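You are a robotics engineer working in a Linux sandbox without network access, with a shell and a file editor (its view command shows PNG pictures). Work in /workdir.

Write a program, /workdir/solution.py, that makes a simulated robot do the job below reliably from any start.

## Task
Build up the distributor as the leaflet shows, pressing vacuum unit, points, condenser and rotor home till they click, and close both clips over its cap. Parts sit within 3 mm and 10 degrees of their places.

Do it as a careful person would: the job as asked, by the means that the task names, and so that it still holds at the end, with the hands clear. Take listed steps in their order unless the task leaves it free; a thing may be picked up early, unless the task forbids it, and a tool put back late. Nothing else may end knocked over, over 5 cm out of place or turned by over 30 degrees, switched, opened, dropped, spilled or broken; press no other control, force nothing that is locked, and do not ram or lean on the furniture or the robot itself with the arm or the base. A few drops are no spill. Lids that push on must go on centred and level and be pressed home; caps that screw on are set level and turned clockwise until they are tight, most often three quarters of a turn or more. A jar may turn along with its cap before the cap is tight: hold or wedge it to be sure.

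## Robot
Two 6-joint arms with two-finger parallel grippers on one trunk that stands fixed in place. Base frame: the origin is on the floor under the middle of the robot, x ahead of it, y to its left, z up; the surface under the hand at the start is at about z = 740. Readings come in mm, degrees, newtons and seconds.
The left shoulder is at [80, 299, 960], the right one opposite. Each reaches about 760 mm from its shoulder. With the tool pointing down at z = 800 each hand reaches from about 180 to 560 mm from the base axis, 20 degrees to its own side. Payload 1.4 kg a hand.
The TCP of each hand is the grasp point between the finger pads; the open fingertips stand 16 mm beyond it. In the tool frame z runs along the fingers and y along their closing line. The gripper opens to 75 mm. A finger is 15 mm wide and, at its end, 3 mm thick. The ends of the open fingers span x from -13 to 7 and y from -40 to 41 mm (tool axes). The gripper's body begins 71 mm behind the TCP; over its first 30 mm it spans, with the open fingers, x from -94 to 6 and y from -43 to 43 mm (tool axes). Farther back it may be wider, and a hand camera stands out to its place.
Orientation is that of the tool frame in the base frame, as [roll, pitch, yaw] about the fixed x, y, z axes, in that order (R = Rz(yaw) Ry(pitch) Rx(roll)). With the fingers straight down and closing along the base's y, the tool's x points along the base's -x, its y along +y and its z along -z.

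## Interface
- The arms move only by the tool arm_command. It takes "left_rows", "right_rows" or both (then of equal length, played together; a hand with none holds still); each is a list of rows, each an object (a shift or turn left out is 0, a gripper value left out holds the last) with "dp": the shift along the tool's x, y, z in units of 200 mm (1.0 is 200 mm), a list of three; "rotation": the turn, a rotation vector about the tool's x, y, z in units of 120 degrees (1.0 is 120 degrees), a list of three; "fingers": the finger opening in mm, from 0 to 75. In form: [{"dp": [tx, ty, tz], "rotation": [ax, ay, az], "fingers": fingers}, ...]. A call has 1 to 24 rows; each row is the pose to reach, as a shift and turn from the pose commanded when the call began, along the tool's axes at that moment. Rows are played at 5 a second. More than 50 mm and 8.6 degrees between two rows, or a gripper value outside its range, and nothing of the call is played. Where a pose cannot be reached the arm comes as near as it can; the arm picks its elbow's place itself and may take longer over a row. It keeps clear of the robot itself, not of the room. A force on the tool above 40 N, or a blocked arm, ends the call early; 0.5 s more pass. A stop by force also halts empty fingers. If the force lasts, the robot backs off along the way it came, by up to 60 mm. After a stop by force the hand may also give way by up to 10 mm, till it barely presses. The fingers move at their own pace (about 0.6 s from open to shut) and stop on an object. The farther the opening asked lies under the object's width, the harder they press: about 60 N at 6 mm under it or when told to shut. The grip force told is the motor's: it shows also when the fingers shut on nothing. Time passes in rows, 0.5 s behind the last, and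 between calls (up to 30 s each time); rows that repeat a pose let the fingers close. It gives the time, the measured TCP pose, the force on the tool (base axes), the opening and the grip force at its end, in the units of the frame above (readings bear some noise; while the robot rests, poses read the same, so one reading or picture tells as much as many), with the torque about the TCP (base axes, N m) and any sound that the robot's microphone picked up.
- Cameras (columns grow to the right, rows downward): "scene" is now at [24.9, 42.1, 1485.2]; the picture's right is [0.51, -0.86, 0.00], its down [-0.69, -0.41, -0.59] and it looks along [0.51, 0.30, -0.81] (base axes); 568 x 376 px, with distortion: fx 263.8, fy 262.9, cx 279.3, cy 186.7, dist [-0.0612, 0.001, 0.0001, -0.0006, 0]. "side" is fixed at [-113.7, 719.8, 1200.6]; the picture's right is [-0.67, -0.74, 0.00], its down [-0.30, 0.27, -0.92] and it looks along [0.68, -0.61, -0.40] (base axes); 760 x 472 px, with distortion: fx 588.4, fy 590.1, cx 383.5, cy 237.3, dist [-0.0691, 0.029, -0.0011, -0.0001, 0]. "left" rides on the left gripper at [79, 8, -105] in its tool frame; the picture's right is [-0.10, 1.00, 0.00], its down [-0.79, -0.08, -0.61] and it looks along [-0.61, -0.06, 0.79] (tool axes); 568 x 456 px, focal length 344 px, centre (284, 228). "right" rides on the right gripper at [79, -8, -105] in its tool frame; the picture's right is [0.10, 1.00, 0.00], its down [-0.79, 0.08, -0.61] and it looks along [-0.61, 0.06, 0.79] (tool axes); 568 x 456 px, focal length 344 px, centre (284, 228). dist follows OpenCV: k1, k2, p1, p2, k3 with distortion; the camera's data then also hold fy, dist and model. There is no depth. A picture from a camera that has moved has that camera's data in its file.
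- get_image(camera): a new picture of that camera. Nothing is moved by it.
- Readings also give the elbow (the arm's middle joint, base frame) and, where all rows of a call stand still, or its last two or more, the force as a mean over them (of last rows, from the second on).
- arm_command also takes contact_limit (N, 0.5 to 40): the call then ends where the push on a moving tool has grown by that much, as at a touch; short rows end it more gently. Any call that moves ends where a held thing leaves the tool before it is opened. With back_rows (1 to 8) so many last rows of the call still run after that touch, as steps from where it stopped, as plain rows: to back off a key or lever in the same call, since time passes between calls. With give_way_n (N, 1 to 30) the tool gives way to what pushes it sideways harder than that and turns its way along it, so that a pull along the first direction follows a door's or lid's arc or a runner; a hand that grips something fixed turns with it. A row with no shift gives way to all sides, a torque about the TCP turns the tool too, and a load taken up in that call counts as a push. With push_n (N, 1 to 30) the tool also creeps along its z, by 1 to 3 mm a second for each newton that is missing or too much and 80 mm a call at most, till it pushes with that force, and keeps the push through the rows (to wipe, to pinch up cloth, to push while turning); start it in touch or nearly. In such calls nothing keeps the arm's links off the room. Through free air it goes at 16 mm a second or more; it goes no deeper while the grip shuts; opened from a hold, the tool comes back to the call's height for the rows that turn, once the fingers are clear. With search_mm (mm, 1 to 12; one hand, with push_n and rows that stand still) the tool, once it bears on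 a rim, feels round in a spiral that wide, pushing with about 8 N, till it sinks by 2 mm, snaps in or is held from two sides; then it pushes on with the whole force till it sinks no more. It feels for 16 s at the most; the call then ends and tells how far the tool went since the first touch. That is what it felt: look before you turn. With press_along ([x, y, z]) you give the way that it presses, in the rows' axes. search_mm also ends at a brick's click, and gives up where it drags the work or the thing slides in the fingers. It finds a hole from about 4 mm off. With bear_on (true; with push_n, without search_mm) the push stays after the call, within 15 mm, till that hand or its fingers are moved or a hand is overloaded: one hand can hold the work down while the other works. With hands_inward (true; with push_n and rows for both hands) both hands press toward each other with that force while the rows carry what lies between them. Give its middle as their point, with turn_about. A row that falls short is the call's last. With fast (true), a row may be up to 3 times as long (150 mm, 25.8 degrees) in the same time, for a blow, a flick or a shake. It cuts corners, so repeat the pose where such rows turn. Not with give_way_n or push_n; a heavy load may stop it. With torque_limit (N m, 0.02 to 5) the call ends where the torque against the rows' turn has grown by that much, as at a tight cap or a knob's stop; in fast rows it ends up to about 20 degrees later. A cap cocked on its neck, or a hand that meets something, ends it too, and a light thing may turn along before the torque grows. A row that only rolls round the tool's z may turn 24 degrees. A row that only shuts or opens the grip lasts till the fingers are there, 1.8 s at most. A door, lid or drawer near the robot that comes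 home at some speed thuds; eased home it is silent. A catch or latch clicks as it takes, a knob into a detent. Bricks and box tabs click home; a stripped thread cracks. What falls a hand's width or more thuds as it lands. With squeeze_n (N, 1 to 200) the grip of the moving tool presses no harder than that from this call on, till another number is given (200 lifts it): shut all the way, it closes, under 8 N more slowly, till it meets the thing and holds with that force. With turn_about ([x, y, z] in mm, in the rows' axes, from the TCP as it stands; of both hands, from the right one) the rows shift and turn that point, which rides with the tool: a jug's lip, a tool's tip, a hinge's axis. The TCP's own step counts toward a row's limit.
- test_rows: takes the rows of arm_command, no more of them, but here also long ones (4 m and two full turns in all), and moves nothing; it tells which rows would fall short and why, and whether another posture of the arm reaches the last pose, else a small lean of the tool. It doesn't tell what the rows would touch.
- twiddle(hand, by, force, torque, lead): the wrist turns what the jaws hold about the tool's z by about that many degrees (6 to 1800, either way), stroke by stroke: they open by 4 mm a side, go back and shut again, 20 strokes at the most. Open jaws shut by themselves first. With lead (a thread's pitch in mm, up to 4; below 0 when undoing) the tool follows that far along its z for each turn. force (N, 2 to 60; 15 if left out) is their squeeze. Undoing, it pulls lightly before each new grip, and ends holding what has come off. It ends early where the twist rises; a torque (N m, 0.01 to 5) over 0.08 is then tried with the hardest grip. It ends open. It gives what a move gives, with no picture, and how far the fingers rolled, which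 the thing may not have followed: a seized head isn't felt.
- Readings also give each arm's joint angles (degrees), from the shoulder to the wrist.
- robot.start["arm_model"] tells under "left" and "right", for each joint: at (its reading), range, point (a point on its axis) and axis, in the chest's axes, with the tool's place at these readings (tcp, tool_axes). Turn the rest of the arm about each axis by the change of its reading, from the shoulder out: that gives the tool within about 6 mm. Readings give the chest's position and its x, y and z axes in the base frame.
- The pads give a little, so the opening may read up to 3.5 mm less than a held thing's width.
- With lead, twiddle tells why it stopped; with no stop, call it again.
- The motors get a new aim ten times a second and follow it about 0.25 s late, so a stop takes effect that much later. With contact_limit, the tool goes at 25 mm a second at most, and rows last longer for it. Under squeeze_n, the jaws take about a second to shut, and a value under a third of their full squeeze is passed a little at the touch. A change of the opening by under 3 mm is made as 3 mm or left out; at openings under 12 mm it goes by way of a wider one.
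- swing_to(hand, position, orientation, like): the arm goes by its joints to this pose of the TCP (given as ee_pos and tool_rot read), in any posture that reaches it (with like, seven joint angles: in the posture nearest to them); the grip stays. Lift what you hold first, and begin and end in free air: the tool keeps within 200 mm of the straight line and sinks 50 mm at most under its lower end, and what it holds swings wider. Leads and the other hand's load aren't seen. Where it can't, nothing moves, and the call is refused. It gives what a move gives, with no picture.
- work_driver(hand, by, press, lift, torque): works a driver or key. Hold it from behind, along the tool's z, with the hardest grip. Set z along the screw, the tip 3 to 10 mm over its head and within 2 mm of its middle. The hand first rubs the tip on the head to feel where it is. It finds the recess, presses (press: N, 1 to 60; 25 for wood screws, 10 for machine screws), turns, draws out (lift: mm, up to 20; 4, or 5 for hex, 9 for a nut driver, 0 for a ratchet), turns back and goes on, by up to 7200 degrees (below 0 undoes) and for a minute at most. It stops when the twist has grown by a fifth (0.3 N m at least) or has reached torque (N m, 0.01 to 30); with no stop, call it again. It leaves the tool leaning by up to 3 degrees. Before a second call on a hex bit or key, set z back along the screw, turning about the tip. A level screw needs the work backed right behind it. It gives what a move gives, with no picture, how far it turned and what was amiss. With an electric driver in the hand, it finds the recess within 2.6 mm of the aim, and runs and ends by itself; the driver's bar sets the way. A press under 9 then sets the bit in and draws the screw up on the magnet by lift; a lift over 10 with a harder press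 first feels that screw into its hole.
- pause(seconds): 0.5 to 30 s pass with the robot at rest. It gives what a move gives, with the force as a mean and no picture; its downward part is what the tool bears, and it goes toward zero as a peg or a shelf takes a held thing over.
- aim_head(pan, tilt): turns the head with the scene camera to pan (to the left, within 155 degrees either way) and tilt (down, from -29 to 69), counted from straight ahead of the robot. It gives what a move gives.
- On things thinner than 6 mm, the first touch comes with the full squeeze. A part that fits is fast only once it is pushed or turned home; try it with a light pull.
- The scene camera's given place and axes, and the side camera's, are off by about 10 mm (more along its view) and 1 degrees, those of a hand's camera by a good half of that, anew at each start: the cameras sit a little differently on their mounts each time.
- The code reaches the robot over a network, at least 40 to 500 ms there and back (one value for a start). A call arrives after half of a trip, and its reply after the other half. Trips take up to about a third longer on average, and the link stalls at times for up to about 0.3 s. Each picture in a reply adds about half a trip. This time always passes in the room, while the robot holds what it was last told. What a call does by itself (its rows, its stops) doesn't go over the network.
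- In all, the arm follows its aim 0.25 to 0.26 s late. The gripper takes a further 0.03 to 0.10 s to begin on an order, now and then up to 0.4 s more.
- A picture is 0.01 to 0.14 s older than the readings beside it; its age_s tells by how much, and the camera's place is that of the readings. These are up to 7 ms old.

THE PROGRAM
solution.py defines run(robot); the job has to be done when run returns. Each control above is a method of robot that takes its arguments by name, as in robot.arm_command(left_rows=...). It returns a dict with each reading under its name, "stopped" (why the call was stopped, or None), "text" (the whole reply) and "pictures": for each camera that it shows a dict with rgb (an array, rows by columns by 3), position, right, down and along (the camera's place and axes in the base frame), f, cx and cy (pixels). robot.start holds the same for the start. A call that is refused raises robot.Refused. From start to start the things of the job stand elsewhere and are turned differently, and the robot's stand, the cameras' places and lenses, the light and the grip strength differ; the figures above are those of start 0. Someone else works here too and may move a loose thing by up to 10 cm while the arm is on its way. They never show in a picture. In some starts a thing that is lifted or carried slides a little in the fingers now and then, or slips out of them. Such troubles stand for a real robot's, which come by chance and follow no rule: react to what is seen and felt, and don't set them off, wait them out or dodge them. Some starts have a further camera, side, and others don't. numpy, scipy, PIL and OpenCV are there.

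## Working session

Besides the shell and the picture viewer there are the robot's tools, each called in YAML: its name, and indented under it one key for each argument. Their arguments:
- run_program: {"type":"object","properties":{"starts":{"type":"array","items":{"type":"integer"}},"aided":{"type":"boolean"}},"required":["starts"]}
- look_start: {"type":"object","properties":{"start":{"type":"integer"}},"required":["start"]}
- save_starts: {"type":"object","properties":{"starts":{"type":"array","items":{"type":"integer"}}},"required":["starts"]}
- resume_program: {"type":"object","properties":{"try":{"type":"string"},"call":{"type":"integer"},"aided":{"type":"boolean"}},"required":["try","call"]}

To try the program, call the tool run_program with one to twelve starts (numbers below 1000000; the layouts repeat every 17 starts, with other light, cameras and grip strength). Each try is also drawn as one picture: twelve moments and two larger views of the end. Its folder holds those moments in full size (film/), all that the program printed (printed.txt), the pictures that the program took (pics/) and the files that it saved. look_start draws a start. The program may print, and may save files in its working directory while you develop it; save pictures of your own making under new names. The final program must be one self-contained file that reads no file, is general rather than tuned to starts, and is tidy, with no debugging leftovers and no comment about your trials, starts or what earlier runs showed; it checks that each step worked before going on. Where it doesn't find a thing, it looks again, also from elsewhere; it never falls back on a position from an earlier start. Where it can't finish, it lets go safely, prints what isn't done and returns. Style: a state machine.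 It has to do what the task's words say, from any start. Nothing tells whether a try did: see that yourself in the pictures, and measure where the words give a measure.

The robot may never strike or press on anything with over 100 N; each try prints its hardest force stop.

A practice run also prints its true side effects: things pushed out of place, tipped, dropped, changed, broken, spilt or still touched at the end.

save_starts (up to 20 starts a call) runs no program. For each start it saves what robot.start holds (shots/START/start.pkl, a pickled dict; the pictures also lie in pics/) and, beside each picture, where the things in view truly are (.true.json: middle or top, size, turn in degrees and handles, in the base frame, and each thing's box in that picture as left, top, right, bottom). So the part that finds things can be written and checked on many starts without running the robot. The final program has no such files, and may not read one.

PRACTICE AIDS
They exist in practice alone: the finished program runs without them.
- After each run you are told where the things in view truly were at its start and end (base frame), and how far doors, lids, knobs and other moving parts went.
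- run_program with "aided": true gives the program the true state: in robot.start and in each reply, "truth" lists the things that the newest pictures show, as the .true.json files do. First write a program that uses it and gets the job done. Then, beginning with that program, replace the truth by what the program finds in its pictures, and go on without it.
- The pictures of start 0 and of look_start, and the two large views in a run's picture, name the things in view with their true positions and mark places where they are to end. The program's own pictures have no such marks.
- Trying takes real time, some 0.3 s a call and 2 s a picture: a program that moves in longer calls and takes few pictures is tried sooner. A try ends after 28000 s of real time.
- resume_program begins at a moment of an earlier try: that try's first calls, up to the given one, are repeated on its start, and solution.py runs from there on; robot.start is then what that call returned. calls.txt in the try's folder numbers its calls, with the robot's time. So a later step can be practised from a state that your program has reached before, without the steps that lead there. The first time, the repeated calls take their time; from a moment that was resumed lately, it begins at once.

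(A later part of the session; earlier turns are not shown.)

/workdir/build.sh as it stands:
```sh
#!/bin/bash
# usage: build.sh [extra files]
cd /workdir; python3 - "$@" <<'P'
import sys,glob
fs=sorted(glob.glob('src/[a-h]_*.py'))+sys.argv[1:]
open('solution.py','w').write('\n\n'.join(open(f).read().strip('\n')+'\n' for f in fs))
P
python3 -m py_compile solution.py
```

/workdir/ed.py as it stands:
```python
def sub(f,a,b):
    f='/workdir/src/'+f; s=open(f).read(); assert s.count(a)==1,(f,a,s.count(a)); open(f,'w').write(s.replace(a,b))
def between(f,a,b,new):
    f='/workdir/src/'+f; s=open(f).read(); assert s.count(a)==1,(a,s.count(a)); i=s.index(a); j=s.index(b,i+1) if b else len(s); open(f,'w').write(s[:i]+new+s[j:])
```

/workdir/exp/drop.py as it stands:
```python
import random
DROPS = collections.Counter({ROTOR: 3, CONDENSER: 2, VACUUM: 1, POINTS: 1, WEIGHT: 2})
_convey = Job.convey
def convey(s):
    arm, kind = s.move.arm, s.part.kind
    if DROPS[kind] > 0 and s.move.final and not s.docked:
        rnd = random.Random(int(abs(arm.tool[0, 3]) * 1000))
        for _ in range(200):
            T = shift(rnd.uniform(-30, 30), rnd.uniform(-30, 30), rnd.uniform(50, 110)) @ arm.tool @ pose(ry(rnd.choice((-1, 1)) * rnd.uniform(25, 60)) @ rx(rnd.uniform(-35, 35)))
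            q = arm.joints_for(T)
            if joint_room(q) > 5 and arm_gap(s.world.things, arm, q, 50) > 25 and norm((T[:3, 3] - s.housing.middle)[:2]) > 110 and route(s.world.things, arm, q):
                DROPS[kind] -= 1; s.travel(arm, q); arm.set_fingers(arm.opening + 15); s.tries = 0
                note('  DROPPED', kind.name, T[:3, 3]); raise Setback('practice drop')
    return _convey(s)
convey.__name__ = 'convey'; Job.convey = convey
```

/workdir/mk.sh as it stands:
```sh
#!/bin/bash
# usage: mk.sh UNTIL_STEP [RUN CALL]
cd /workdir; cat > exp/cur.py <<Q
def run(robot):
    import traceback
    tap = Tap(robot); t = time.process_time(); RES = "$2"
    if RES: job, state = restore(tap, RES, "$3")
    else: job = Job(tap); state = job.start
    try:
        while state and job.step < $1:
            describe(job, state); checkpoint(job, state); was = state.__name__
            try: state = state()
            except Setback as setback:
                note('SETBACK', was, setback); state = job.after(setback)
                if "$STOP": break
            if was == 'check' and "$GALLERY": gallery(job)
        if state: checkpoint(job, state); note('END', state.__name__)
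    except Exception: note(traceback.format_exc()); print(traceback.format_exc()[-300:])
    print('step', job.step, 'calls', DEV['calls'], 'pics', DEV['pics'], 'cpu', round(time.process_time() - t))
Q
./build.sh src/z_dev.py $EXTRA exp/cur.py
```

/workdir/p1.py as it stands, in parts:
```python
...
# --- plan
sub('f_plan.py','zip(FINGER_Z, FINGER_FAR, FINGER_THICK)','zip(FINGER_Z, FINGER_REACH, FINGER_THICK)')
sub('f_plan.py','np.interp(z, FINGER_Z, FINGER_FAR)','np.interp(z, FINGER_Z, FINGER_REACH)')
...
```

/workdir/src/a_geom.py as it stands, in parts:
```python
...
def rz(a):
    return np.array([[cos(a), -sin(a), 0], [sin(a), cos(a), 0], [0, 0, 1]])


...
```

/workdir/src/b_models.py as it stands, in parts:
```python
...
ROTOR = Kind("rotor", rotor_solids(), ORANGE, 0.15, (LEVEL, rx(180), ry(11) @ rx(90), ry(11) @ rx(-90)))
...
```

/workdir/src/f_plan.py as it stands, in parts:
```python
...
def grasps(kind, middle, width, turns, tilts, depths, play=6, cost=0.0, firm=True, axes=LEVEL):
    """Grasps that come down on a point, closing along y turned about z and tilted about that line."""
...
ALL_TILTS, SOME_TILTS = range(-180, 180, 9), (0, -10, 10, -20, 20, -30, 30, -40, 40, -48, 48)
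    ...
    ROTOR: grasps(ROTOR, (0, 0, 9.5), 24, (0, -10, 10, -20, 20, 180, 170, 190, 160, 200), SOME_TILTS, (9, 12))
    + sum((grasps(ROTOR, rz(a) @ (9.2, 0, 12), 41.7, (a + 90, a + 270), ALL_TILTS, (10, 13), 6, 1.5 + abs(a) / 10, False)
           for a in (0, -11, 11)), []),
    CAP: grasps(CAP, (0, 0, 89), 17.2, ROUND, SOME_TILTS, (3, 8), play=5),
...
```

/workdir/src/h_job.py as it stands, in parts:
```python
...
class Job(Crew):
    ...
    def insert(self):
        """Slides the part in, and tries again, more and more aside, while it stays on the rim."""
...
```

```bash
cd /workdir && cat src/g_crew.py; cat src/b_models.py
```

```text
# ----------------------------------------------------------------------------------------------
# Moving about and looking
# ----------------------------------------------------------------------------------------------

LOOSE = [CAP, PLATE, SHAFT, VACUUM, ROTOR, BLOCK, POINTS, WEIGHT, WEIGHT, CONDENSER]


def clip_frame(housing, side, angle):
    return housing @ pose(rz(90 - 90 * side)) @ pose(rx(-angle), CLIP_PIVOT)


class Crew:
    """The two arms, of which one works while the other is parked, and what they know of the bench."""

    def __init__(self, robot):
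        self.link = Link(robot)
        self.arms = [Arm(self.link, name) for name in ("left", "right")]
        self.world = World(self.arms)
        self.floor, self.working, self.visited, self.clips = 130, None, [], {}

    @property
    def housing(self):
        return self.world.find(HOUSING)[0]

    @staticmethod
    def parking(arm):
        return nominal_joints(arm.side, pose(DOWN, (200, 420 * arm.side, 980)))

    def park(self):
        if self.working:
            self.travel(self.working, self.parking(self.working))
            # A stop of either arm moves the aims of both, so that of a parked arm cannot be trusted.
            self.working.aim_known, self.working = False, None

    def travel(self, arm, goal, opening=None):
        """Takes an arm to joint angles on a route clear of everything known."""
        if self.working is not arm:
            self.park()
        self.working = arm
        paths = (route(self.world.things, arm, goal, self.floor, care) for care in (1, 0.6, 0.3, 0.1))
        path = goal is not None and next(filter(None, paths), None)
        if not path:
            raise Setback(f"the {arm.name} arm finds no route")
        arm.tweak = np.eye(4)
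        if not arm.aim_known:
            arm.go(path[:1])
            arm.swing(path[0])
        arm.go(path)
        if opening is not None and abs(arm.opening - opening) > 2:
            arm.set_fingers(opening)

    @staticmethod
    def rise(arm, height):
        joints = raised(arm, arm.tool, height)
        if joints is not None:
            arm.go([joints])

    def look(self, arm):
        for old in self.world.views if not self.floor else []:
            old.picture = old.cover = None
        view = View(arm, self.link.picture(arm.name))
        if arm.load is None and len(self.world.mounts[arm]) < 5:
            self.world.measure_mount(view)
        return view

    def look_at(self, point, distance, arms=None, worth=None):
        """Looks at a point from a good place that has not been used for it before."""
        options = []
        for arm in arms or self.arms:
            for cost, joints in viewpoints(self.world.things, arm, point, distance, self.floor):
                repeats = sum(other is arm and np.abs(joints - seen).max() < 12 for other, seen in self.visited[-12:])
                cost += 2 * repeats + 0.5 * (arm is not self.working) + norm(point - arm.foot) / 200
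                options.append((cost - (worth(arm, joints) if worth else 0), arm, joints))
        for _, arm, joints in sorted(options, key=lambda option: option[0])[:6]:
            if arm is not self.working or route(self.world.things, arm, joints, self.floor):
                self.visited.append((arm, joints))
                self.travel(arm, joints)
                return self.look(arm)
        return None

    def sweep(self, interest, limit):
        """Yields views of the bench that go where the interest is greatest and use it up."""
        interest = interest.astype(np.float32)
        for _ in range(limit):
            smooth = cv2.GaussianBlur(interest, (0, 0), 40 / GRID_PACE)
            point = GRID[np.unravel_index(smooth.argmax(), smooth.shape)]
            interest *= 1 - 0.6 * (np.linalg.norm(GRID - point, axis=2) < 70)
            view = self.look_at(point, 350) or self.look_at(point, 430)
            if view:
                yield view
                interest *= 1 - 0.8 * self.shown(view)

    def shown(self, view):
        """The part of the grid that a view shows well."""
        self.world.cover(view)
        return cv2.erode(view.shows(GRID)[1].astype(np.uint8), np.ones((13, 13), np.uint8))

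    def bench(self):
        """The part of the grid that belongs to the job: round the housing and not under the leaflet."""
        x, y, _ = np.moveaxis(carry(inv(self.housing.frame), GRID), -1, 0)
        behind, beside, _ = np.moveaxis(carry(inv(self.world.find(LEAFLET)[0].frame), GRID), -1, 0)
        return (np.abs(x) < 250) & (np.abs(y) < 470) & ((behind < 0) | (np.abs(beside) > 210))

    def spot(self, view, kinds, region, anyhow=False):
        """Adds the things of these kinds that a view shows in a region to the map."""
        for kind in kinds:
            self.world.cover(view)
            rests = kind.rests if anyhow or kind is SHAFT else kind.rests[:2 if kind is POINTS else 1]
            fits = [self.world.identify(view, kind, point, rests) for point in self.world.spots(view, kind, region)]
            fits = [fit for fit in fits if fit and fit.convincing]
            if fits:
                self.world.add(view, kind, max(fits, key=lambda fit: fit.score))

    def missing(self, kinds):
        return [kind for index, kind in enumerate(kinds) if kinds[:index].count(kind) >= len(self.world.find(kind))]

    def find_housing(self):
        ahead = (GRID[..., 0] > 320) & (np.linalg.norm(GRID[..., :2], axis=2) < 680)
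        for view in self.sweep(ahead * np.exp(-(GRID[..., 1] / 400) ** 2) * (GRID[..., 0] < 560), 16):
            self.spot(view, [HOUSING], ahead)
            if self.world.find(HOUSING):
                return view
        raise Setback("the housing was not found")

    def calibrate(self, arm):
        """Looks at the housing from the places that tell most about an arm's errors."""
        def worth(_, joints):
            slopes = self.world.slopes_to(arm, joints, self.housing) / VIEW_NOISE[:, None]
            return 0.5 * np.linalg.slogdet(np.eye(6) + slopes @ self.world.covariance @ slopes.T)[1]

        views = []
        for _ in range(7):
            view = (self.look_at(self.housing.middle, 250, [arm], worth)
                    or self.look_at(self.housing.middle, 400, [arm], worth))
            if view and self.world.track(view, self.housing):
                views.append(view)
            if view is None or len(views) == 4:
                break
        return views

    def survey(self):
        """Finds the housing, learns the arms' errors by it, and finds the leaflet and the parts."""
        self.world, self.working = World(self.arms), None
        for arm in sorted(self.arms, key=lambda arm: -arm.side * arm.tool[1, 3]):
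            arm.swing(self.parking(arm))
            arm.aim_known = False
        views = [self.find_housing()]
        self.world.things.append(Thing(LEAFLET, self.housing.frame @ shift(110, 0, 0)))
        for arm in sorted(self.arms, key=lambda arm: arm is not self.working):
            views += self.calibrate(arm)
        self.housing.anchor(np.eye(6) * 0.02 ** 2)
        self.clips = {side: Thing(CLIP, clip_frame(self.housing.frame, side, CLIP_OPEN), np.diag(CLIP_SPREAD ** 2))
                      for side in (1, -1)}
        self.world.things += self.clips.values()
        self.world.place_leaflet(views)
        interest = self.bench().astype(float)
        for view in views:
            self.spot(view, self.missing(LOOSE), self.bench())
            interest *= 1 - 0.8 * self.shown(view)
        for count, view in enumerate(self.sweep(interest, 20)):
            views.append(view)
            self.study(view, self.missing(LOOSE), self.bench(), anyhow=count > 9)
            if not self.missing(LOOSE):
                break
        self.world.place_leaflet(views)
        self.floor = 0

    def study(self, view, kinds, region, anyhow):
        """Measures the large things that a view shows and looks for those that are missing."""
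        for kind in (HOUSING, CAP, PLATE):
            for thing in self.world.find(kind):
                self.world.track(view, thing)
        self.spot(view, kinds, region, anyhow)

    def clip_angle(self, view, side):
        """The angle at which a view shows a clip, or None where it is not made out."""
        clip, fits = self.clips[side], {}
        for angle in range(CLIP_OPEN, -1, -15):
            clip.frame = clip_frame(self.housing.frame, side, angle)
            fits[angle] = self.world.measure(view, clip)
        angle = max(filter(fits.get, fits), key=lambda angle: fits[angle].score, default=None)
        clip.frame = clip_frame(self.housing.frame, side, angle or 0)
        return angle
# ----------------------------------------------------------------------------------------------
# The things of the job. The housing's origin is on the bench under its bowl; its vacuum socket
# opens toward -x and its clips stand at +y and -y.
# ----------------------------------------------------------------------------------------------

BENCH, ALLOY, BLUE, STEEL, DARK, BRASS, RED, ORANGE, MAROON, BLACK, BEECH, PAPER = range(12)

CLIP_PIVOT = (0, 56.2, 66)
CLIP_OPEN = 75
FINGER_Z = np.array([-71, -62, -50, -35, -20, -8, 2, 10, 16])
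FINGER_FAR = np.array([-94, -92, -64.6, -48.8, -35.8, -24.9, -15.3, -8.2, -2.8])
FINGER_REACH = np.array([-96, -96, -91, -56.5, -38.3, -27.5, -17.6, -10.2, -5.6])
FINGER_NEAR = 7.8
FINGER_THICK = np.array([24, 24, 22.4, 16.7, 10.5, 7.2, 5, 3.8, 2.2])


def housing_solids():
    flat = np.radians(np.linspace(-35.7, 35.7, 9))
    bowl = [(14, 58), (14, 68), (46.1, 68), (46.1, 84), (43, 84), (41.6, 82.6), (41.6, 74), (7.8, 74),
            (6.2, 72.4), (6.2, 44)]
    socket = [(10.8, 20), (10.8, 43.5), (6.2, 43.5), (6.1, 43.4), (6.1, 29.5)]
    return [box(-48, 48, -62, 62, 0, 7.6, BLUE), box(-21, 21, -23.4, 23.4, 7.6, 33, BLUE),
            lathe(bowl, [ALLOY] * 8 + [BLACK], 48), placed(lathe(socket, [ALLOY] * 3 + [BLACK]), ry(-90), (0, 0, 54)),
            loft([np.stack([41.6 * np.cos(flat), 41.6 * np.sin(flat), 0 * flat + z], 1) for z in (74, 81.4)], ALLOY),
            *both_ways(box(45.75, 49.7, -10.9, 10.9, 70, 82.4, ALLOY), box(7, 9, 44, 60, 60.4, 69.2, ALLOY),
                       box(-9, -7, 44, 60, 60.4, 69.2, ALLOY),
                       *[placed(lathe([(4.9, 7.6), (4.9, 8.6)], STEEL, 14), at=(35.6, y, 0)) for y in (-50.2, 50.2)])]


def clip_solids():
    return [box(-5.9, 5.9, -0.7, 0.7, 0, 34.6, STEEL), box(-5.9, 5.9, -6.4, 0, 32.4, 34.6, STEEL),
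            placed(box(-5.9, 5.9, -0.7, 0.7, 0, 13, STEEL), rx(-40), (0, 0, 36))]


def vacuum_solids():
    profile = [(2.1, -62.6), (3.7, -57), (3, -57), (3, -49.6), (16.5, -48), (21.9, -43.8), (21.9, -38.4),
               (22.6, -38.4), (22.6, -35.3), (21.9, -35.3), (21.9, -29.3), (18.3, -26.4), (9.9, -24.9),
               (9.9, -12.7), (5.9, -12.7), (5.9, 0)]
    return [placed(lathe(profile, [BRASS] * 14 + [STEEL], 28), ry(90))]


def plate_solids():
    def pocket(y, a, b):
        return loft([rectangle(-a - wall, a + wall, y - b - wall, y + b + wall, z)
                     for wall, z in ((1.1, 4), (1.1, 8.4), (0, 7.3), (0, 4))], STEEL, caps=False)

    return [flatted(lathe([(7.5, 0), (41, 0), (41, 4), (7.5, 4)], STEEL, 48, caps=False), high=33),
            lathe([(11.6, 4), (11.6, 18), (7.5, 18), (6.3, 16.5), (6.3, 0)], BRASS, 24, caps=False),
            pocket(25.5, 14.75, 7.75), pocket(-25.5, 12.7, 8.65),
            *[placed(lathe([(3, 4), (3, 5.1)], STEEL, 12), at=(x, 0, 0)) for x in (-32.1, 25.1)]]


def points_solids():
    def rod(radius, length, turn, at, material):
        return placed(lathe([(radius, 0), (radius, length)], material, 10), rz(turn) @ ry(90), at)

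    return [box(-14, 14, -7, 7, 0, 3.2, STEEL), box(-13.9, -3.2, -6.7, 6.7, 3.2, 16.7, RED),
            box(11.1, 14, -6.9, 6.9, 3.2, 16.8, STEEL), box(-3.2, 11.1, 4, 6.9, 3.2, 15, STEEL),
            placed(lathe([(2.3, 16.7), (2.3, 17)], BRASS, 12), at=(-8.5, 0, 0)), rod(1.8, 4, 0, (7.1, 0, 13), STEEL),
            rod(1.4, 7, -5, (-3.2, -3, 13), ORANGE), rod(1.4, 5, 40, (3.3, -3.5, 13), ORANGE)]


def condenser_solids():
    half = [(4.7, 12), (4.7, 11), (7.1, 11), (7.9, 10.2), (7.9, 3.85), (8.1, 3.85)]
    can = lathe([(r, -z) for r, z in half] + half[::-1], [BLACK] + [STEEL] * 3 + [BLUE] * 3 + [STEEL] * 3 + [BLACK])
    return [box(-12, 12, -8, 8, 0, 1.7, STEEL), placed(can, ry(90), (0, 0, 8.8)),
            box(-3.9, 3.9, -8.2, 8.2, 1.7, 7.5, STEEL)]


def shaft_solids():
    stem = [(5.9, 6.3), (5.9, 59), (9.75, 59), (9.75, 69), (35, 69), (35, 72), (12.6, 72), (12.6, 76.9),
            (5.8, 76.9), (5.8, 84.3), (4.6, 84.3), (4.6, 92.5), (3.2, 94)]
    return [flatted(lathe([(5.9, 0), (5.9, 6.3)], STEEL), -2.05, 2.05),
            lathe(stem, [STEEL] * 3 + [DARK] * 3 + [STEEL] * 6, 32),
            *both_ways(placed(lathe([(2.2, 72), (2.2, 81.7), (0.7, 83.3)], STEEL, 10), at=(0, 22, 0)),
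                       placed(lathe([(1.65, 72), (1.65, 77)], STEEL, 8), at=(31.3, -10.7, 0)))]


def weight_solids():
    def section(inner, outer):
        return np.array([[*inner, 0], [*inner, 8.5], [*outer, 8.5], [*outer, 0]])

    nose = [section((22 - 7.65 * cos(a), -7.65 * sin(a)), (22 + 7.65 * cos(a), -7.65 * sin(a))) for a in (80, 60, 40, 20)]
    body = [section((14.3 * cos(a), 14.3 * sin(a)), (29.6 * cos(a), 29.6 * sin(a))) for a in np.linspace(0, 95, 13)]
    return [loft(nose + body, DARK), placed(lathe([(2.7, -0.05), (2.7, 8.55)], BLACK, 12), at=(22, 0, 0))]


def rotor_solids():
    return [lathe([(12, 0), (12, 16.7)], ORANGE, 28), box(0, 27.6, -6.7, 6.7, 9.9, 16.7, ORANGE),
            box(-3.3, 30.5, -3.4, 3.4, 16.7, 17.9, BRASS)]


def cap_solids():
    def tower(radius, low, top):
        return lathe([(radius, low), (radius, top), (3.2, top), (3.2, top - 8)], [MAROON, MAROON, BLACK], 16)

    wall = [(50.5, 0), (50.5, 6.2), (47.6, 10.7), (44.2, 64.5), (39, 67.7), (22, 70), (8, 72)]
    return [lathe(wall, MAROON, 48), tower(8.6, 70, 99.7),
            *[placed(tower(6, 64.5, 81.6), at=rz(60 * k) @ [33, 0, 0]) for k in range(6)]]


def lug_solids():
    return both_ways(box(-7.8, 7.8, 44, 53, 13.3, 21, MAROON))


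def block_solids():
    return [box(-22, 22, -22, 22, 0, 40, BEECH), lathe([(7, 35), (7, 40.05)], BLACK, 16)]


def leaflet_solids():
    return [placed(box(0, 2, -210, 210, 0, 297, PAPER), ry(27))]


def hand_mesh(opening):
    inner = opening / 2 + np.array([2, 2, 1.5, 1, 0.5, 0, 0, 0, 0])
    back = opening / 2 + np.array([2, 2, 3, 2.3, 1.5, 0.7, 0, 0, 0])
    edge = [8, 8, 8, 7, 6, 5, 4, 3, 1.5]
    rings = [np.array([[FINGER_FAR[k], back[k], z], [6.4, inner[k], z], [FINGER_NEAR, inner[k] + FINGER_THICK[k], z],
                       [FINGER_FAR[k], back[k] + edge[k], z]]) for k, z in enumerate(FINGER_Z)]
    return Mesh(loft(rings, BLACK), loft([ring[::-1] * [1, -1, 1] for ring in rings], BLACK),
                box(-94, 8, -70, 70, -90, -64, BLACK))


class Kind:
    """A kind of thing: its shape and the ways in which it can lie on the bench."""

    def __init__(self, name, solids, key, weight=0.0, rests=(np.eye(3),), period=360, lookalike=360, axis=None):
        self.name, self.mesh, self.key, self.weight = name, Mesh(*solids), key, weight
        self.period, self.lookalike, self.axis = period, lookalike, axis
        self.rests = [self.resting(rot) for rot in rests]
        self.cloud = self.mesh.cloud(1.2 + self.mesh.radius / 32)
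        self.tree = cKDTree(self.cloud)

    def resting(self, rot):
        """The pose with this turn that has the thing's middle over the origin and its foot at z = 0."""
        x, y, _ = rot @ self.mesh.middle
        return pose(rot, (-x, -y, -(self.mesh.points @ rot[2]).min()))

    def lying_near(self, frame):
        """The pose of rest on the bench that is nearest to a frame."""
        rot = frame[:3, :3]
        if self.axis is None:
            up = max((rot @ rest[2, :3] for rest in self.rests), key=lambda up: up[2])
            rot = rotmat(unit(np.cross(up, UP)) * angle_between(up, UP)) @ rot
        elif self is VACUUM:
            rot = rz(heading(rot[:, 0])) @ ry(angle_between(rot[:, 0], UP) - 90)
        return shift(*carry(frame, self.mesh.middle)[:2], TABLE) @ self.resting(rot)


LEVEL = np.eye(3)
HOUSING = Kind("housing", housing_solids(), BLUE)
CLIP = Kind("clip", clip_solids(), STEEL)
LEAFLET = Kind("leaflet", leaflet_solids(), PAPER)
BLOCK = Kind("block", block_solids(), BEECH, period=90)
VACUUM = Kind("vacuum unit", vacuum_solids(), BRASS, 0.6, (LEVEL, ry(28), ry(-52)), axis=(1, 0, 0))
PLATE = Kind("plate", plate_solids(), STEEL, 1.8, lookalike=20)
POINTS = Kind("points", points_solids(), RED, 0.2, (rx(90), rx(-90), LEVEL, rx(180), ry(90), ry(-90)))
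CONDENSER = Kind("condenser", condenser_solids(), STEEL, 0.2, (LEVEL, rx(90), ry(90), rx(180)), period=180)
SHAFT = Kind("shaft", shaft_solids(), DARK, 1.8, (ry(65), LEVEL, ry(20), ry(40), ry(145)), period=180, lookalike=30,
             axis=(0, 0, 1))
WEIGHT = Kind("weight", weight_solids(), DARK, 0.4, (LEVEL, rx(180), ry(90) @ rz(-42), ry(-90) @ rz(-42)))
ROTOR = Kind("rotor", rotor_solids(), ORANGE, 0.15, (LEVEL, rx(180), ry(11) @ rx(90), ry(11) @ rx(-90)))
CAP = Kind("cap", cap_solids() + lug_solids(), MAROON, 1.5, period=180, lookalike=20)
BARE_CAP, LUGS = Mesh(*cap_solids()), Mesh(*lug_solids())
```

```bash
cd /workdir && cat > /tmp/e.py <<'E'
import sys; sys.path.insert(0,'/workdir')
from ed import *
sub('f_plan.py','''    + sum((grasps(ROTOR, rz(a) @ (9.2, 0, 12), 41.7, (a + 90, a + 270), ALL_TILTS, (10, 13), 6, 1.5 + abs(a) / 10, False)
           for a in (0, -11, 11)), []),''','''    + sum((grasps(ROTOR, rz(a) @ (9.2, 0, z), 41.7, (a + 90, a + 270), ALL_TILTS, (10, 13), 6, 1.5 + abs(a) / 10, False)
           for a, z in ((0, 12), (-11, 12), (11, 12), (0, 9))), []),''')
E
python3 /tmp/e.py; ./build.sh; cat maps.py | head -30; OMP_NUM_THREADS=1 timeout 560 python3 mc.py 24 1 rotor
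```

```text
from ck import *
import json
os.chdir('/workdir')
KN={'advance weight':WEIGHT,'breaker plate':PLATE,'breaker points':POINTS,'condenser':CONDENSER,'distributor cap':CAP,'distributor shaft':SHAFT,'rotor':ROTOR,'vacuum unit':VACUUM}
def layout(s):
    th={}
    for f in glob.glob(f'shots/{s}/pics/*.true.json'):
        for t in json.load(open(f))['things']: th[t['name'],tuple(t['centre'])]=t
    return list(th.values())
def survey_of(s):
    d=glob.glob(f'runs/03[56]_start{s}')[0]; call=os.listdir(d+'/ck'); call=max(int(c[:-4]) for c in call)
    return load(d[5:],call)
if __name__=='__main__':
  for s in range(17):
    job=survey_of(s); L=layout(s)
    l=[np.array(t['pivot']) for t in L if t['name']=='left spring clip'][0]; r=[np.array(t['pivot']) for t in L if t['name']=='right spring clip'][0]
    H=pose(rz(heading(l-r)-90),(*((l+r)/2)[:2],TABLE)); A=H@inv(job.housing.frame); out=[]
    for t in job.world.things:
        loc=carry(inv(job.housing.frame),t.middle)
        if t.kind in KN.values():
            c=[x for x in L if KN.get(x['name']) is t.kind]
            e=min([norm((carry(A,t.middle)-x['centre'])[:2]) for x in c],default=-1)
            out.append(f"{t.kind.name[:4]}({loc[0]:.0f},{loc[1]:.0f}){e:.0f}")
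        elif t.kind is BLOCK: out.append(f"blk({loc[0]:.0f},{loc[1]:.0f})")
        elif t.kind is LEAFLET:
            loc=inv(job.housing.frame)@t.frame; lf=[x for x in L if 'leaflet' in x['name']]
            out.append(f"leaf({loc[0,3]:.0f},{loc[1,3]:.0f},{heading(loc[:,0]):.0f})"+''.join(f"[{carry(inv(H),x['centre'])[:2].round()}]" for x in lf[:1]))
    print(s,'H err',(job.housing.frame-H)[:2,3].round(),round(heading(A[:,0]),1),' '.join(out))
rotor 9 layout 5 rest 1 at [101.  -5.] 4s FAIL no way was found to seat the rotor
rotor 10 layout 7 rest 2 at [113. -79.] 4s FAIL no way was found to seat the rotor
rotor 22 of 24
```

```bash
cd /workdir && (OMP_NUM_THREADS=1 timeout 570 python3 sim.py 0 1 2 3 4 5 6 7 8 > /tmp/s1.txt 2>&1 & OMP_NUM_THREADS=1 timeout 570 python3 sim.py 9 10 11 12 13 14 15 16 > /tmp/s2.txt 2>&1; wait); cat /tmp/s1.txt /tmp/s2.txt | cut -c1-400
```

```text
0 48s shaf:L-6/-5> vacu:L20/24(2) plat:L10/10(0) poin:L27/-39> poin:L-0/0(0) cond:L0/0(0) shaf:L18/-50(6) shaf:L10/10(1) weig:L20/20(3) weig:L24/24*r3> weig:L20/20(3) roto:L0/0(3) cap:L-10/-10(3)
1 56s vacu:L15/18(2) plat:L40/40> plat:L0/0(0) poin:L45/-26*> poin:L0/0(0) cond:L9/9(1) shaf:L45/-20(5) shaf:L10/10(1) weig:L20/20(3) weig:R-21/-21*> weig:L-0/0(1) roto:L20/20(1) cap:R-0/-0> cap:L-10/-10(1)
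2 16s weig:L0/0> vacu:R25/24(2) plat:L30/30(2) poin:L45/-21> poin:R9/9(0) cond:L27/27(3) shaf:R-5/-5> shaf:R-45/20(4) shaf:R10/10(0) weig:R10/10(1) weig:R20/20(2) roto:R0/0(0) cap:R0/-0(0)
3 160s vacu:R23/24(2) plat:R-10/-10(1) poin:R45/45*> poin:R27/-39> poin:R-0/-0(0) cond:R45/45*> cond:R0/-0(0) cap:R-0/-0> shaf:R45/-20(4) shaf:R-0/-0(0) weig:R10/10(2) weig:R41/41*r5> weig:R10/10(2) roto:R-10/-10(0) cap:R0/-0(0)
4 13s vacu:L25/24(2) plat:L-0/0(1) poin:L27/-39> poin:L9/9(1) cond:L-0/-0> cond:R9/9(1) shaf:R44/-20(6) shaf:L10/10(2) weig:R20/20(2) weig:R20/20(2) roto:R-10/-10(1) cap:R30/30> cap:R-10/-10(1)
5 14s roto:L28/-28*> vacu:L25/24(2) plat:L10/10(1) poin:L18/18> poin:L27/-39> poin:L0/0(0) cond:L0/0(0) shaf:L45/-20(5) shaf:L10/10(1) weig:L20/20(3) weig:R-0/-0> weig:L10/10(1) roto:L-10/-10(0) cap:R30/30> cap:L-10/-10(2)
6 11s vacu:L31/30(3) plat:L-0/-0(0) poin:L45/-21r2> poin:L0/-0(0) cond:L0/-0(0) shaf:R-11/-11> shaf:L45/-20(5) shaf:L10/10(1) weig:L10/10(2) weig:L10/10(2) roto:L20/20(2) cap:L-10/-10(2)
7 16s vacu:L24/24(2) plat:L0/0(1) poin:L9/9> poin:L27/-39> poin:L0/0(0) cond:L18/18> cond:L0/0(0) shaf:L25/-40r6(7) shaf:L10/10(1) weig:L10/10(1) weig:R10/10> weig:L20/20(2) roto:L31/31*> roto:L0/0(0) cap:R40/40> cap:L-10/-10(1)
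8 12s vacu:L-0/0> vacu:L24/24(2) plat:L-0/0(0) poin:L27/-39> poin:L0/0(0) cond:L0/0(0) shaf:L17/-50(7) shaf:L-0/-0(0) weig:L-10/-10(2) weig:L10/10> weig:L0/-0(1) roto:R20/20(1) cap:R-10/-10(1)
9 15s vacu:L21/24(2) plat:L-28/28*r2> plat:L-0/-0(0) poin:L45/45> poin:L0/0> poin:L27/-39> poin:L0/-0(0) cond:L9/9(1) shaf:L-10/-10(1) shaf:L10/10(1) weig:L20/20(4) weig:L10/10(1) roto:R40/40(5) cap:L20/20(4)
10 27s vacu:L24/24(2) plat:L0/-0(1) poin:L27/-39> poin:L9/9(1) cond:L18/18(2) shaf:R-6/-5> shaf:L45/-20(4) shaf:L10/10(2) weig:L20/20r4(6) weig:L-30/-30*> weig:L20/20(3) roto:L-0/0r5(4) cap:R20/20> cap:L-10/-10(1)
11 12s vacu:L24/24(2) plat:L-0/0(0) poin:L27/-39> poin:L0/-0(0) cond:L0/0(0) shaf:L25/-5> shaf:L15/-50(5) shaf:L0/0(0) weig:L10/10(1) weig:L20/20(2) roto:L-0/-0(0) cap:R-10/-10> cap:L-0/0(1)
12 11s shaf:L16/15> vacu:L15/18(2) plat:L10/10(1) poin:L36/36> poin:L27/-39> poin:R-0/0(0) cond:L18/18(2) shaf:R35/-30(5) shaf:R-0/-0(0) weig:R10/10(1) weig:R0/-0(5) roto:R-0/0(1) cap:R-0/-0(0)
13 15s cap:L-0/-0> vacu:L25/24(2) plat:L10/10(0) poin:R27/27r5> poin:L27/-39> poin:L0/0(0) cond:L9/9(1) shaf:R17/-50(6) shaf:L10/10(0) weig:L20/20(5) weig:R10/10> weig:L-0/0(1) roto:R30/30(2) cap:L0/0(0)
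14 13s vacu:R25/24(2) plat:R40/40> plat:R-0/-0(0) poin:R-18/48> poin:R-0/-0(0) cond:R-0/-0(0) shaf:R-21/-20> shaf:R45/-20(5) shaf:R0/-0(0) weig:R0/-0(1) weig:R-9/-9> weig:R-0/-0> weig:R10/10(1) roto:R-20/-20> roto:R0/-0(0) cap:R-0/0(0)
15 15s shaf:L27/25> vacu:L22/24(2) plat:L10/10(0) poin:L-0/-0> poin:L9/9> poin:L27/-39> poin:L-0/-0(0) cond:L9/9(1) shaf:L45/-20(5) shaf:L10/10(1) weig:L0/0(1) weig:R-0/-0> weig:L20/20(2) roto:R10/10> roto:L0/0(0) cap:R-0/-0> cap:L0/0(0)
16 15s vacu:L25/24(2) plat:L30/30> plat:L-0/0(0) poin:L27/-39> poin:L-0/-0(0) cond:L0/-0(0) shaf:L16/15> shaf:L5/5> shaf:L45/-20(5) shaf:L10/10(1) weig:L10/10(1) weig:L10/10(3) roto:L-0/-0(0) cap:R-10/-10> cap:L0/0(0)
```

```bash
cd /workdir && sed -i 's/^DROPS = .*/DROPS = collections.Counter({ROTOR: 3, CONDENSER: 2, POINTS: 1, WEIGHT: 1})/' exp/drop.py && EXTRA=exp/drop.py ./mk.sh 11 && cat src/z_dev.py | head -90; cat st.sh lg.sh
```

```text
# ---------------------------------------------------------------- development only
import pickle, sys, os, time, collections
np.set_printoptions(precision=2, suppress=True, linewidth=200)
LOG = open('log.txt', 'w', buffering=1)
DEV = dict(calls=0, pics=0, truth={}, t=0.0)
def note(*a): print(f"[{DEV['calls']} t{DEV['t']:.0f} p{DEV['pics']}]", *[np.round(x, 2) if isinstance(x, (float, np.ndarray)) else x for x in a], file=LOG)
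class Tap:
    def __init__(s, robot): s.r = robot; s.start = robot.start; s.Refused = robot.Refused; s.f = open('tape.pkl', 'wb'); pickle.dump(('start', {}, dict(robot.start)), s.f)
    def __getattr__(s, name):
        def f(**k):
            r = getattr(s.r, name)(**k); DEV['calls'] += 1; DEV['t'] = r.get('t', DEV['t']); DEV['pics'] += name == 'get_image'
            pickle.dump((name, k, {a: b for a, b in r.items() if a != 'pictures' or name == 'get_image'}), s.f); s.f.flush()
            if 'truth' in r: DEV['truth'] = r['truth']
            if name == 'get_image': DEV['rgb'] = r['pictures'][k['camera']]['rgb']
            if name != 'get_image':
                extra = [l for l in r['text'].split('\n') if not l.startswith(('left', 'right', 't:', 'chest', 'head'))]
                if r['stopped'] or r.get('heard') or 'out of reach' in r['text']: note('TEXT', r['stopped'], r.get('heard'), [l for l in extra if 'reach' in l], [l for l in r['text'].split('\n') if 'out of reach' in l])
            return r
        return f
_pinit = Picture.__init__
def pinit(s, d): _pinit(s, d); s.raw = d['rgb']; s.no = DEV['pics']; s.call = DEV['calls']
Picture.__init__ = pinit
os.makedirs('fits', exist_ok=True); FITS = open('fits.pkl', 'wb')
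def shot(fit, label, size=220):
    pic = fit.picture; u = pic.project(carry(fit.frame, fit.mesh.points)); c = (u.min(0) + u.max(0)) / 2; h = (u.max(0) - u.min(0)).max() / 2 * 1.3 + 8; z = size / (2 * h)
    M = np.array([[-z, 0, size / 2 + z * c[0]], [0, -z, size / 2 + z * c[1]]]); im = cv2.warpAffine(np.ascontiguousarray(pic.raw[:, :, ::-1]), M, (size, size), flags=cv2.INTER_CUBIC)
    for p in fit.outline().pixels[::1 if z > 1.5 else 2]: cv2.circle(im, tuple(np.round((M @ [*p, 1]) * 8).astype(int)), 3, (0, 0, 255), -1, cv2.LINE_AA, 3)
    for k, t in enumerate((f'p{pic.no} {label}', f'{fit.support:.2f} {fit.colour:.2f} {fit.shown:.2f}')):
        cv2.putText(im, t, (2, 12 + 13 * k), 0, .42, (0, 0, 0), 3); cv2.putText(im, t, (2, 12 + 13 * k), 0, .42, (0, 255, 255), 1)
    nm = lambda m: next((k.name for k in KINDS.values() if k.mesh is m), None) or float(m.points[1, 1] * 2 - 4)
    pickle.dump(dict(pic=pic.no, call=pic.call, kind=nm(fit.mesh), frame=fit.frame, others=[(nm(m), f) for m, f in fit.others], label=label, support=fit.support, colour=fit.colour, shown=fit.shown), FITS); FITS.flush()
    DEV['n'] = DEV.get('n', 0) + 1; cv2.imwrite(f"fits/{DEV['n']:03d}_p{pic.no:03d}_{label.replace(' ', '_')}.png", im)
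_record = World.record
def record(s, view, thing, fit):
    before = step_between(inv(view.camera) @ thing.frame, fit.frame); _record(s, view, thing, fit); shot(fit, thing.kind.name[:6])
    note('  saw', view.arm.name[0], thing.kind.name, f'{fit.support:.2f} {fit.colour:.2f} {fit.shown:.2f}', 'at', thing.middle, 'miss', before, 'noise', view.noise, view.arm.slack[0])
World.record = record

def noted(s, view, fit):
    shot(fit, 'held'); L = view.arm.load; F = view.arm.mount @ fit.frame
    note('  held', L.kind.name, f'{fit.support:.2f} {fit.colour:.2f} {fit.shown:.2f}', 'vs prior', step_between(np.eye(4), F @ inv(L.prior)), 'open', view.arm.opening)
World.noted = noted
def truth_of(kind):
    KN = {WEIGHT: 'advance weight', PLATE: 'breaker plate', POINTS: 'breaker points', CONDENSER: 'condenser', CAP: 'distributor cap', SHAFT: 'distributor shaft', ROTOR: 'rotor', VACUUM: 'vacuum unit', CLIP: 'spring clip'}
    T = DEV['truth']; T = T.get('things', []) if isinstance(T, dict) else T
    return [(t['centre'], t.get('yaw'), t.get('tilt')) for t in T if KN[kind] in t['name']]
def miss_of(s): a = s.move.arm; return s.base_frame(s.seat)[:3, :3].T @ (a.tool @ a.load.frame - s.goal)[:3, 3]
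_sight = Job.sight
def sight(s):
    _sight(s); a = s.move.arm
    note('  SIGHT miss', miss_of(s), 'rot', step_between(s.goal, a.tool @ a.load.frame)[3:].round(1), 'F', a.force, 'truth', truth_of(s.seat.kind))
Job.sight = sight
_bear = Arm.bear
def bear(s, stages, point):
    try: _bear(s, stages, point)
    finally: note('  push', round(norm(stages[0][1])), 'miss', (s.tool - s.tool_at(stages[0][0]) @ s.tweak)[:3, 3].round(1), 'F', s.force, 'clicks', s.link.clicks)
Arm.bear = bear
_wiggle = Job.wiggle
def wiggle(s, *a):
    b = miss_of(s); _wiggle(s, *a); note('  wiggle', b.round(1), '->', miss_of(s).round(1), 'F', s.move.arm.force)
Job.wiggle = wiggle
_glide = Arm.glide
def glide(s, goal, *a, **k):
    _glide(s, goal, *a, **k); note('    glide', (s.tool - goal)[:3, 3].round(1), 'lag', (s.aim - s.joints - s.burden()).round(1))
Arm.glide = glide
KINDS = {k.name: k for k in globals().values() if isinstance(k, Kind)}
def freeze(o, memo):
    import copy
    if id(o) in memo: return memo[id(o)]
    if isinstance(o, Kind): return ('@kind', o.name)
    if isinstance(o, (Tap, Picture, Mesh)): return None
    if isinstance(o, np.ndarray): return None if o.dtype == np.uint8 and o.size > 50000 else o
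    if isinstance(o, collections.Counter): return ('@counter', dict(o))
    if isinstance(o, list): r = memo[id(o)] = []; r += [freeze(x, memo) for x in o]; return r
    if isinstance(o, tuple): return tuple(freeze(x, memo) for x in o)
    if isinstance(o, dict): return ('@dict', [(freeze(k, memo), freeze(v, memo)) for k, v in o.items()])
    if globals().get(type(o).__name__) is type(o):
        r = memo[id(o)] = {'@class': type(o).__name__}; r.update({k: freeze(v, memo) for k, v in vars(o).items() if k not in ('readings', 'robot')}); return r
    return o
def thaw(o, memo):
    if id(o) in memo: return memo[id(o)]
    if isinstance(o, list): r = memo[id(o)] = []; r += [thaw(x, memo) for x in o]; return r
    if isinstance(o, tuple):
        if len(o) == 2 and isinstance(o[0], str) and o[0].startswith('@'):
            return KINDS[o[1]] if o[0] == '@kind' else collections.Counter(o[1]) if o[0] == '@counter' else {thaw(k, memo): thaw(v, memo) for k, v in o[1]}
        return tuple(thaw(x, memo) for x in o)
    if isinstance(o, dict):
        r = memo[id(o)] = object.__new__(globals()[o['@class']]); vars(r).update({k: thaw(v, memo) for k, v in o.items() if k != '@class'}); return r
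#!/bin/bash
# st.sh RUN... : one line per pick
for r in "$@"; do for d in /workdir/runs/${r}*; do echo "== $(basename $d)"; grep -h "STATE\|SETBACK\|TEXT\|Trace" $d/log.txt | awk '{c=$1; sub(/\[/,"",c); $1=$2=$3=""; $0=$0; if ($1=="STATE" && $2=="approach") { n=($3=="vacuum")?1:0; printf "\n%s %s %s %s:", c, $3,substr($(4+n),1,1),$(6+n)} else if ($1=="TEXT") { if ($2!="None") printf "STOP "; if ($0 ~ /snap|click/) printf "* "; if ($0 ~ /pop/) printf "POP "; if ($0 ~ /thud/) printf "THUD ";} else if ($1=="SETBACK") {$1=$2=""; printf "<%s:%s> ", c, $0} else if ($2 !~ /^(grip|convey|choose|release|check|line_up|recover)$/) printf "%s ", $2}'; echo; done; done
#!/bin/bash
# lg.sh RUN [pattern to drop]
F=/workdir/runs/$1/log.txt; [ -f $F ] || F=$(ls /workdir/runs/$1*/log.txt | head -1)
grep -v "${2:-saw . housing}" $F | sed -e 's/  */ /g' -e 's/\[ /[/g' -e 's/ noise.*//' -e 's/ t[0-9]* p/ p/' | cut -c1-190
```

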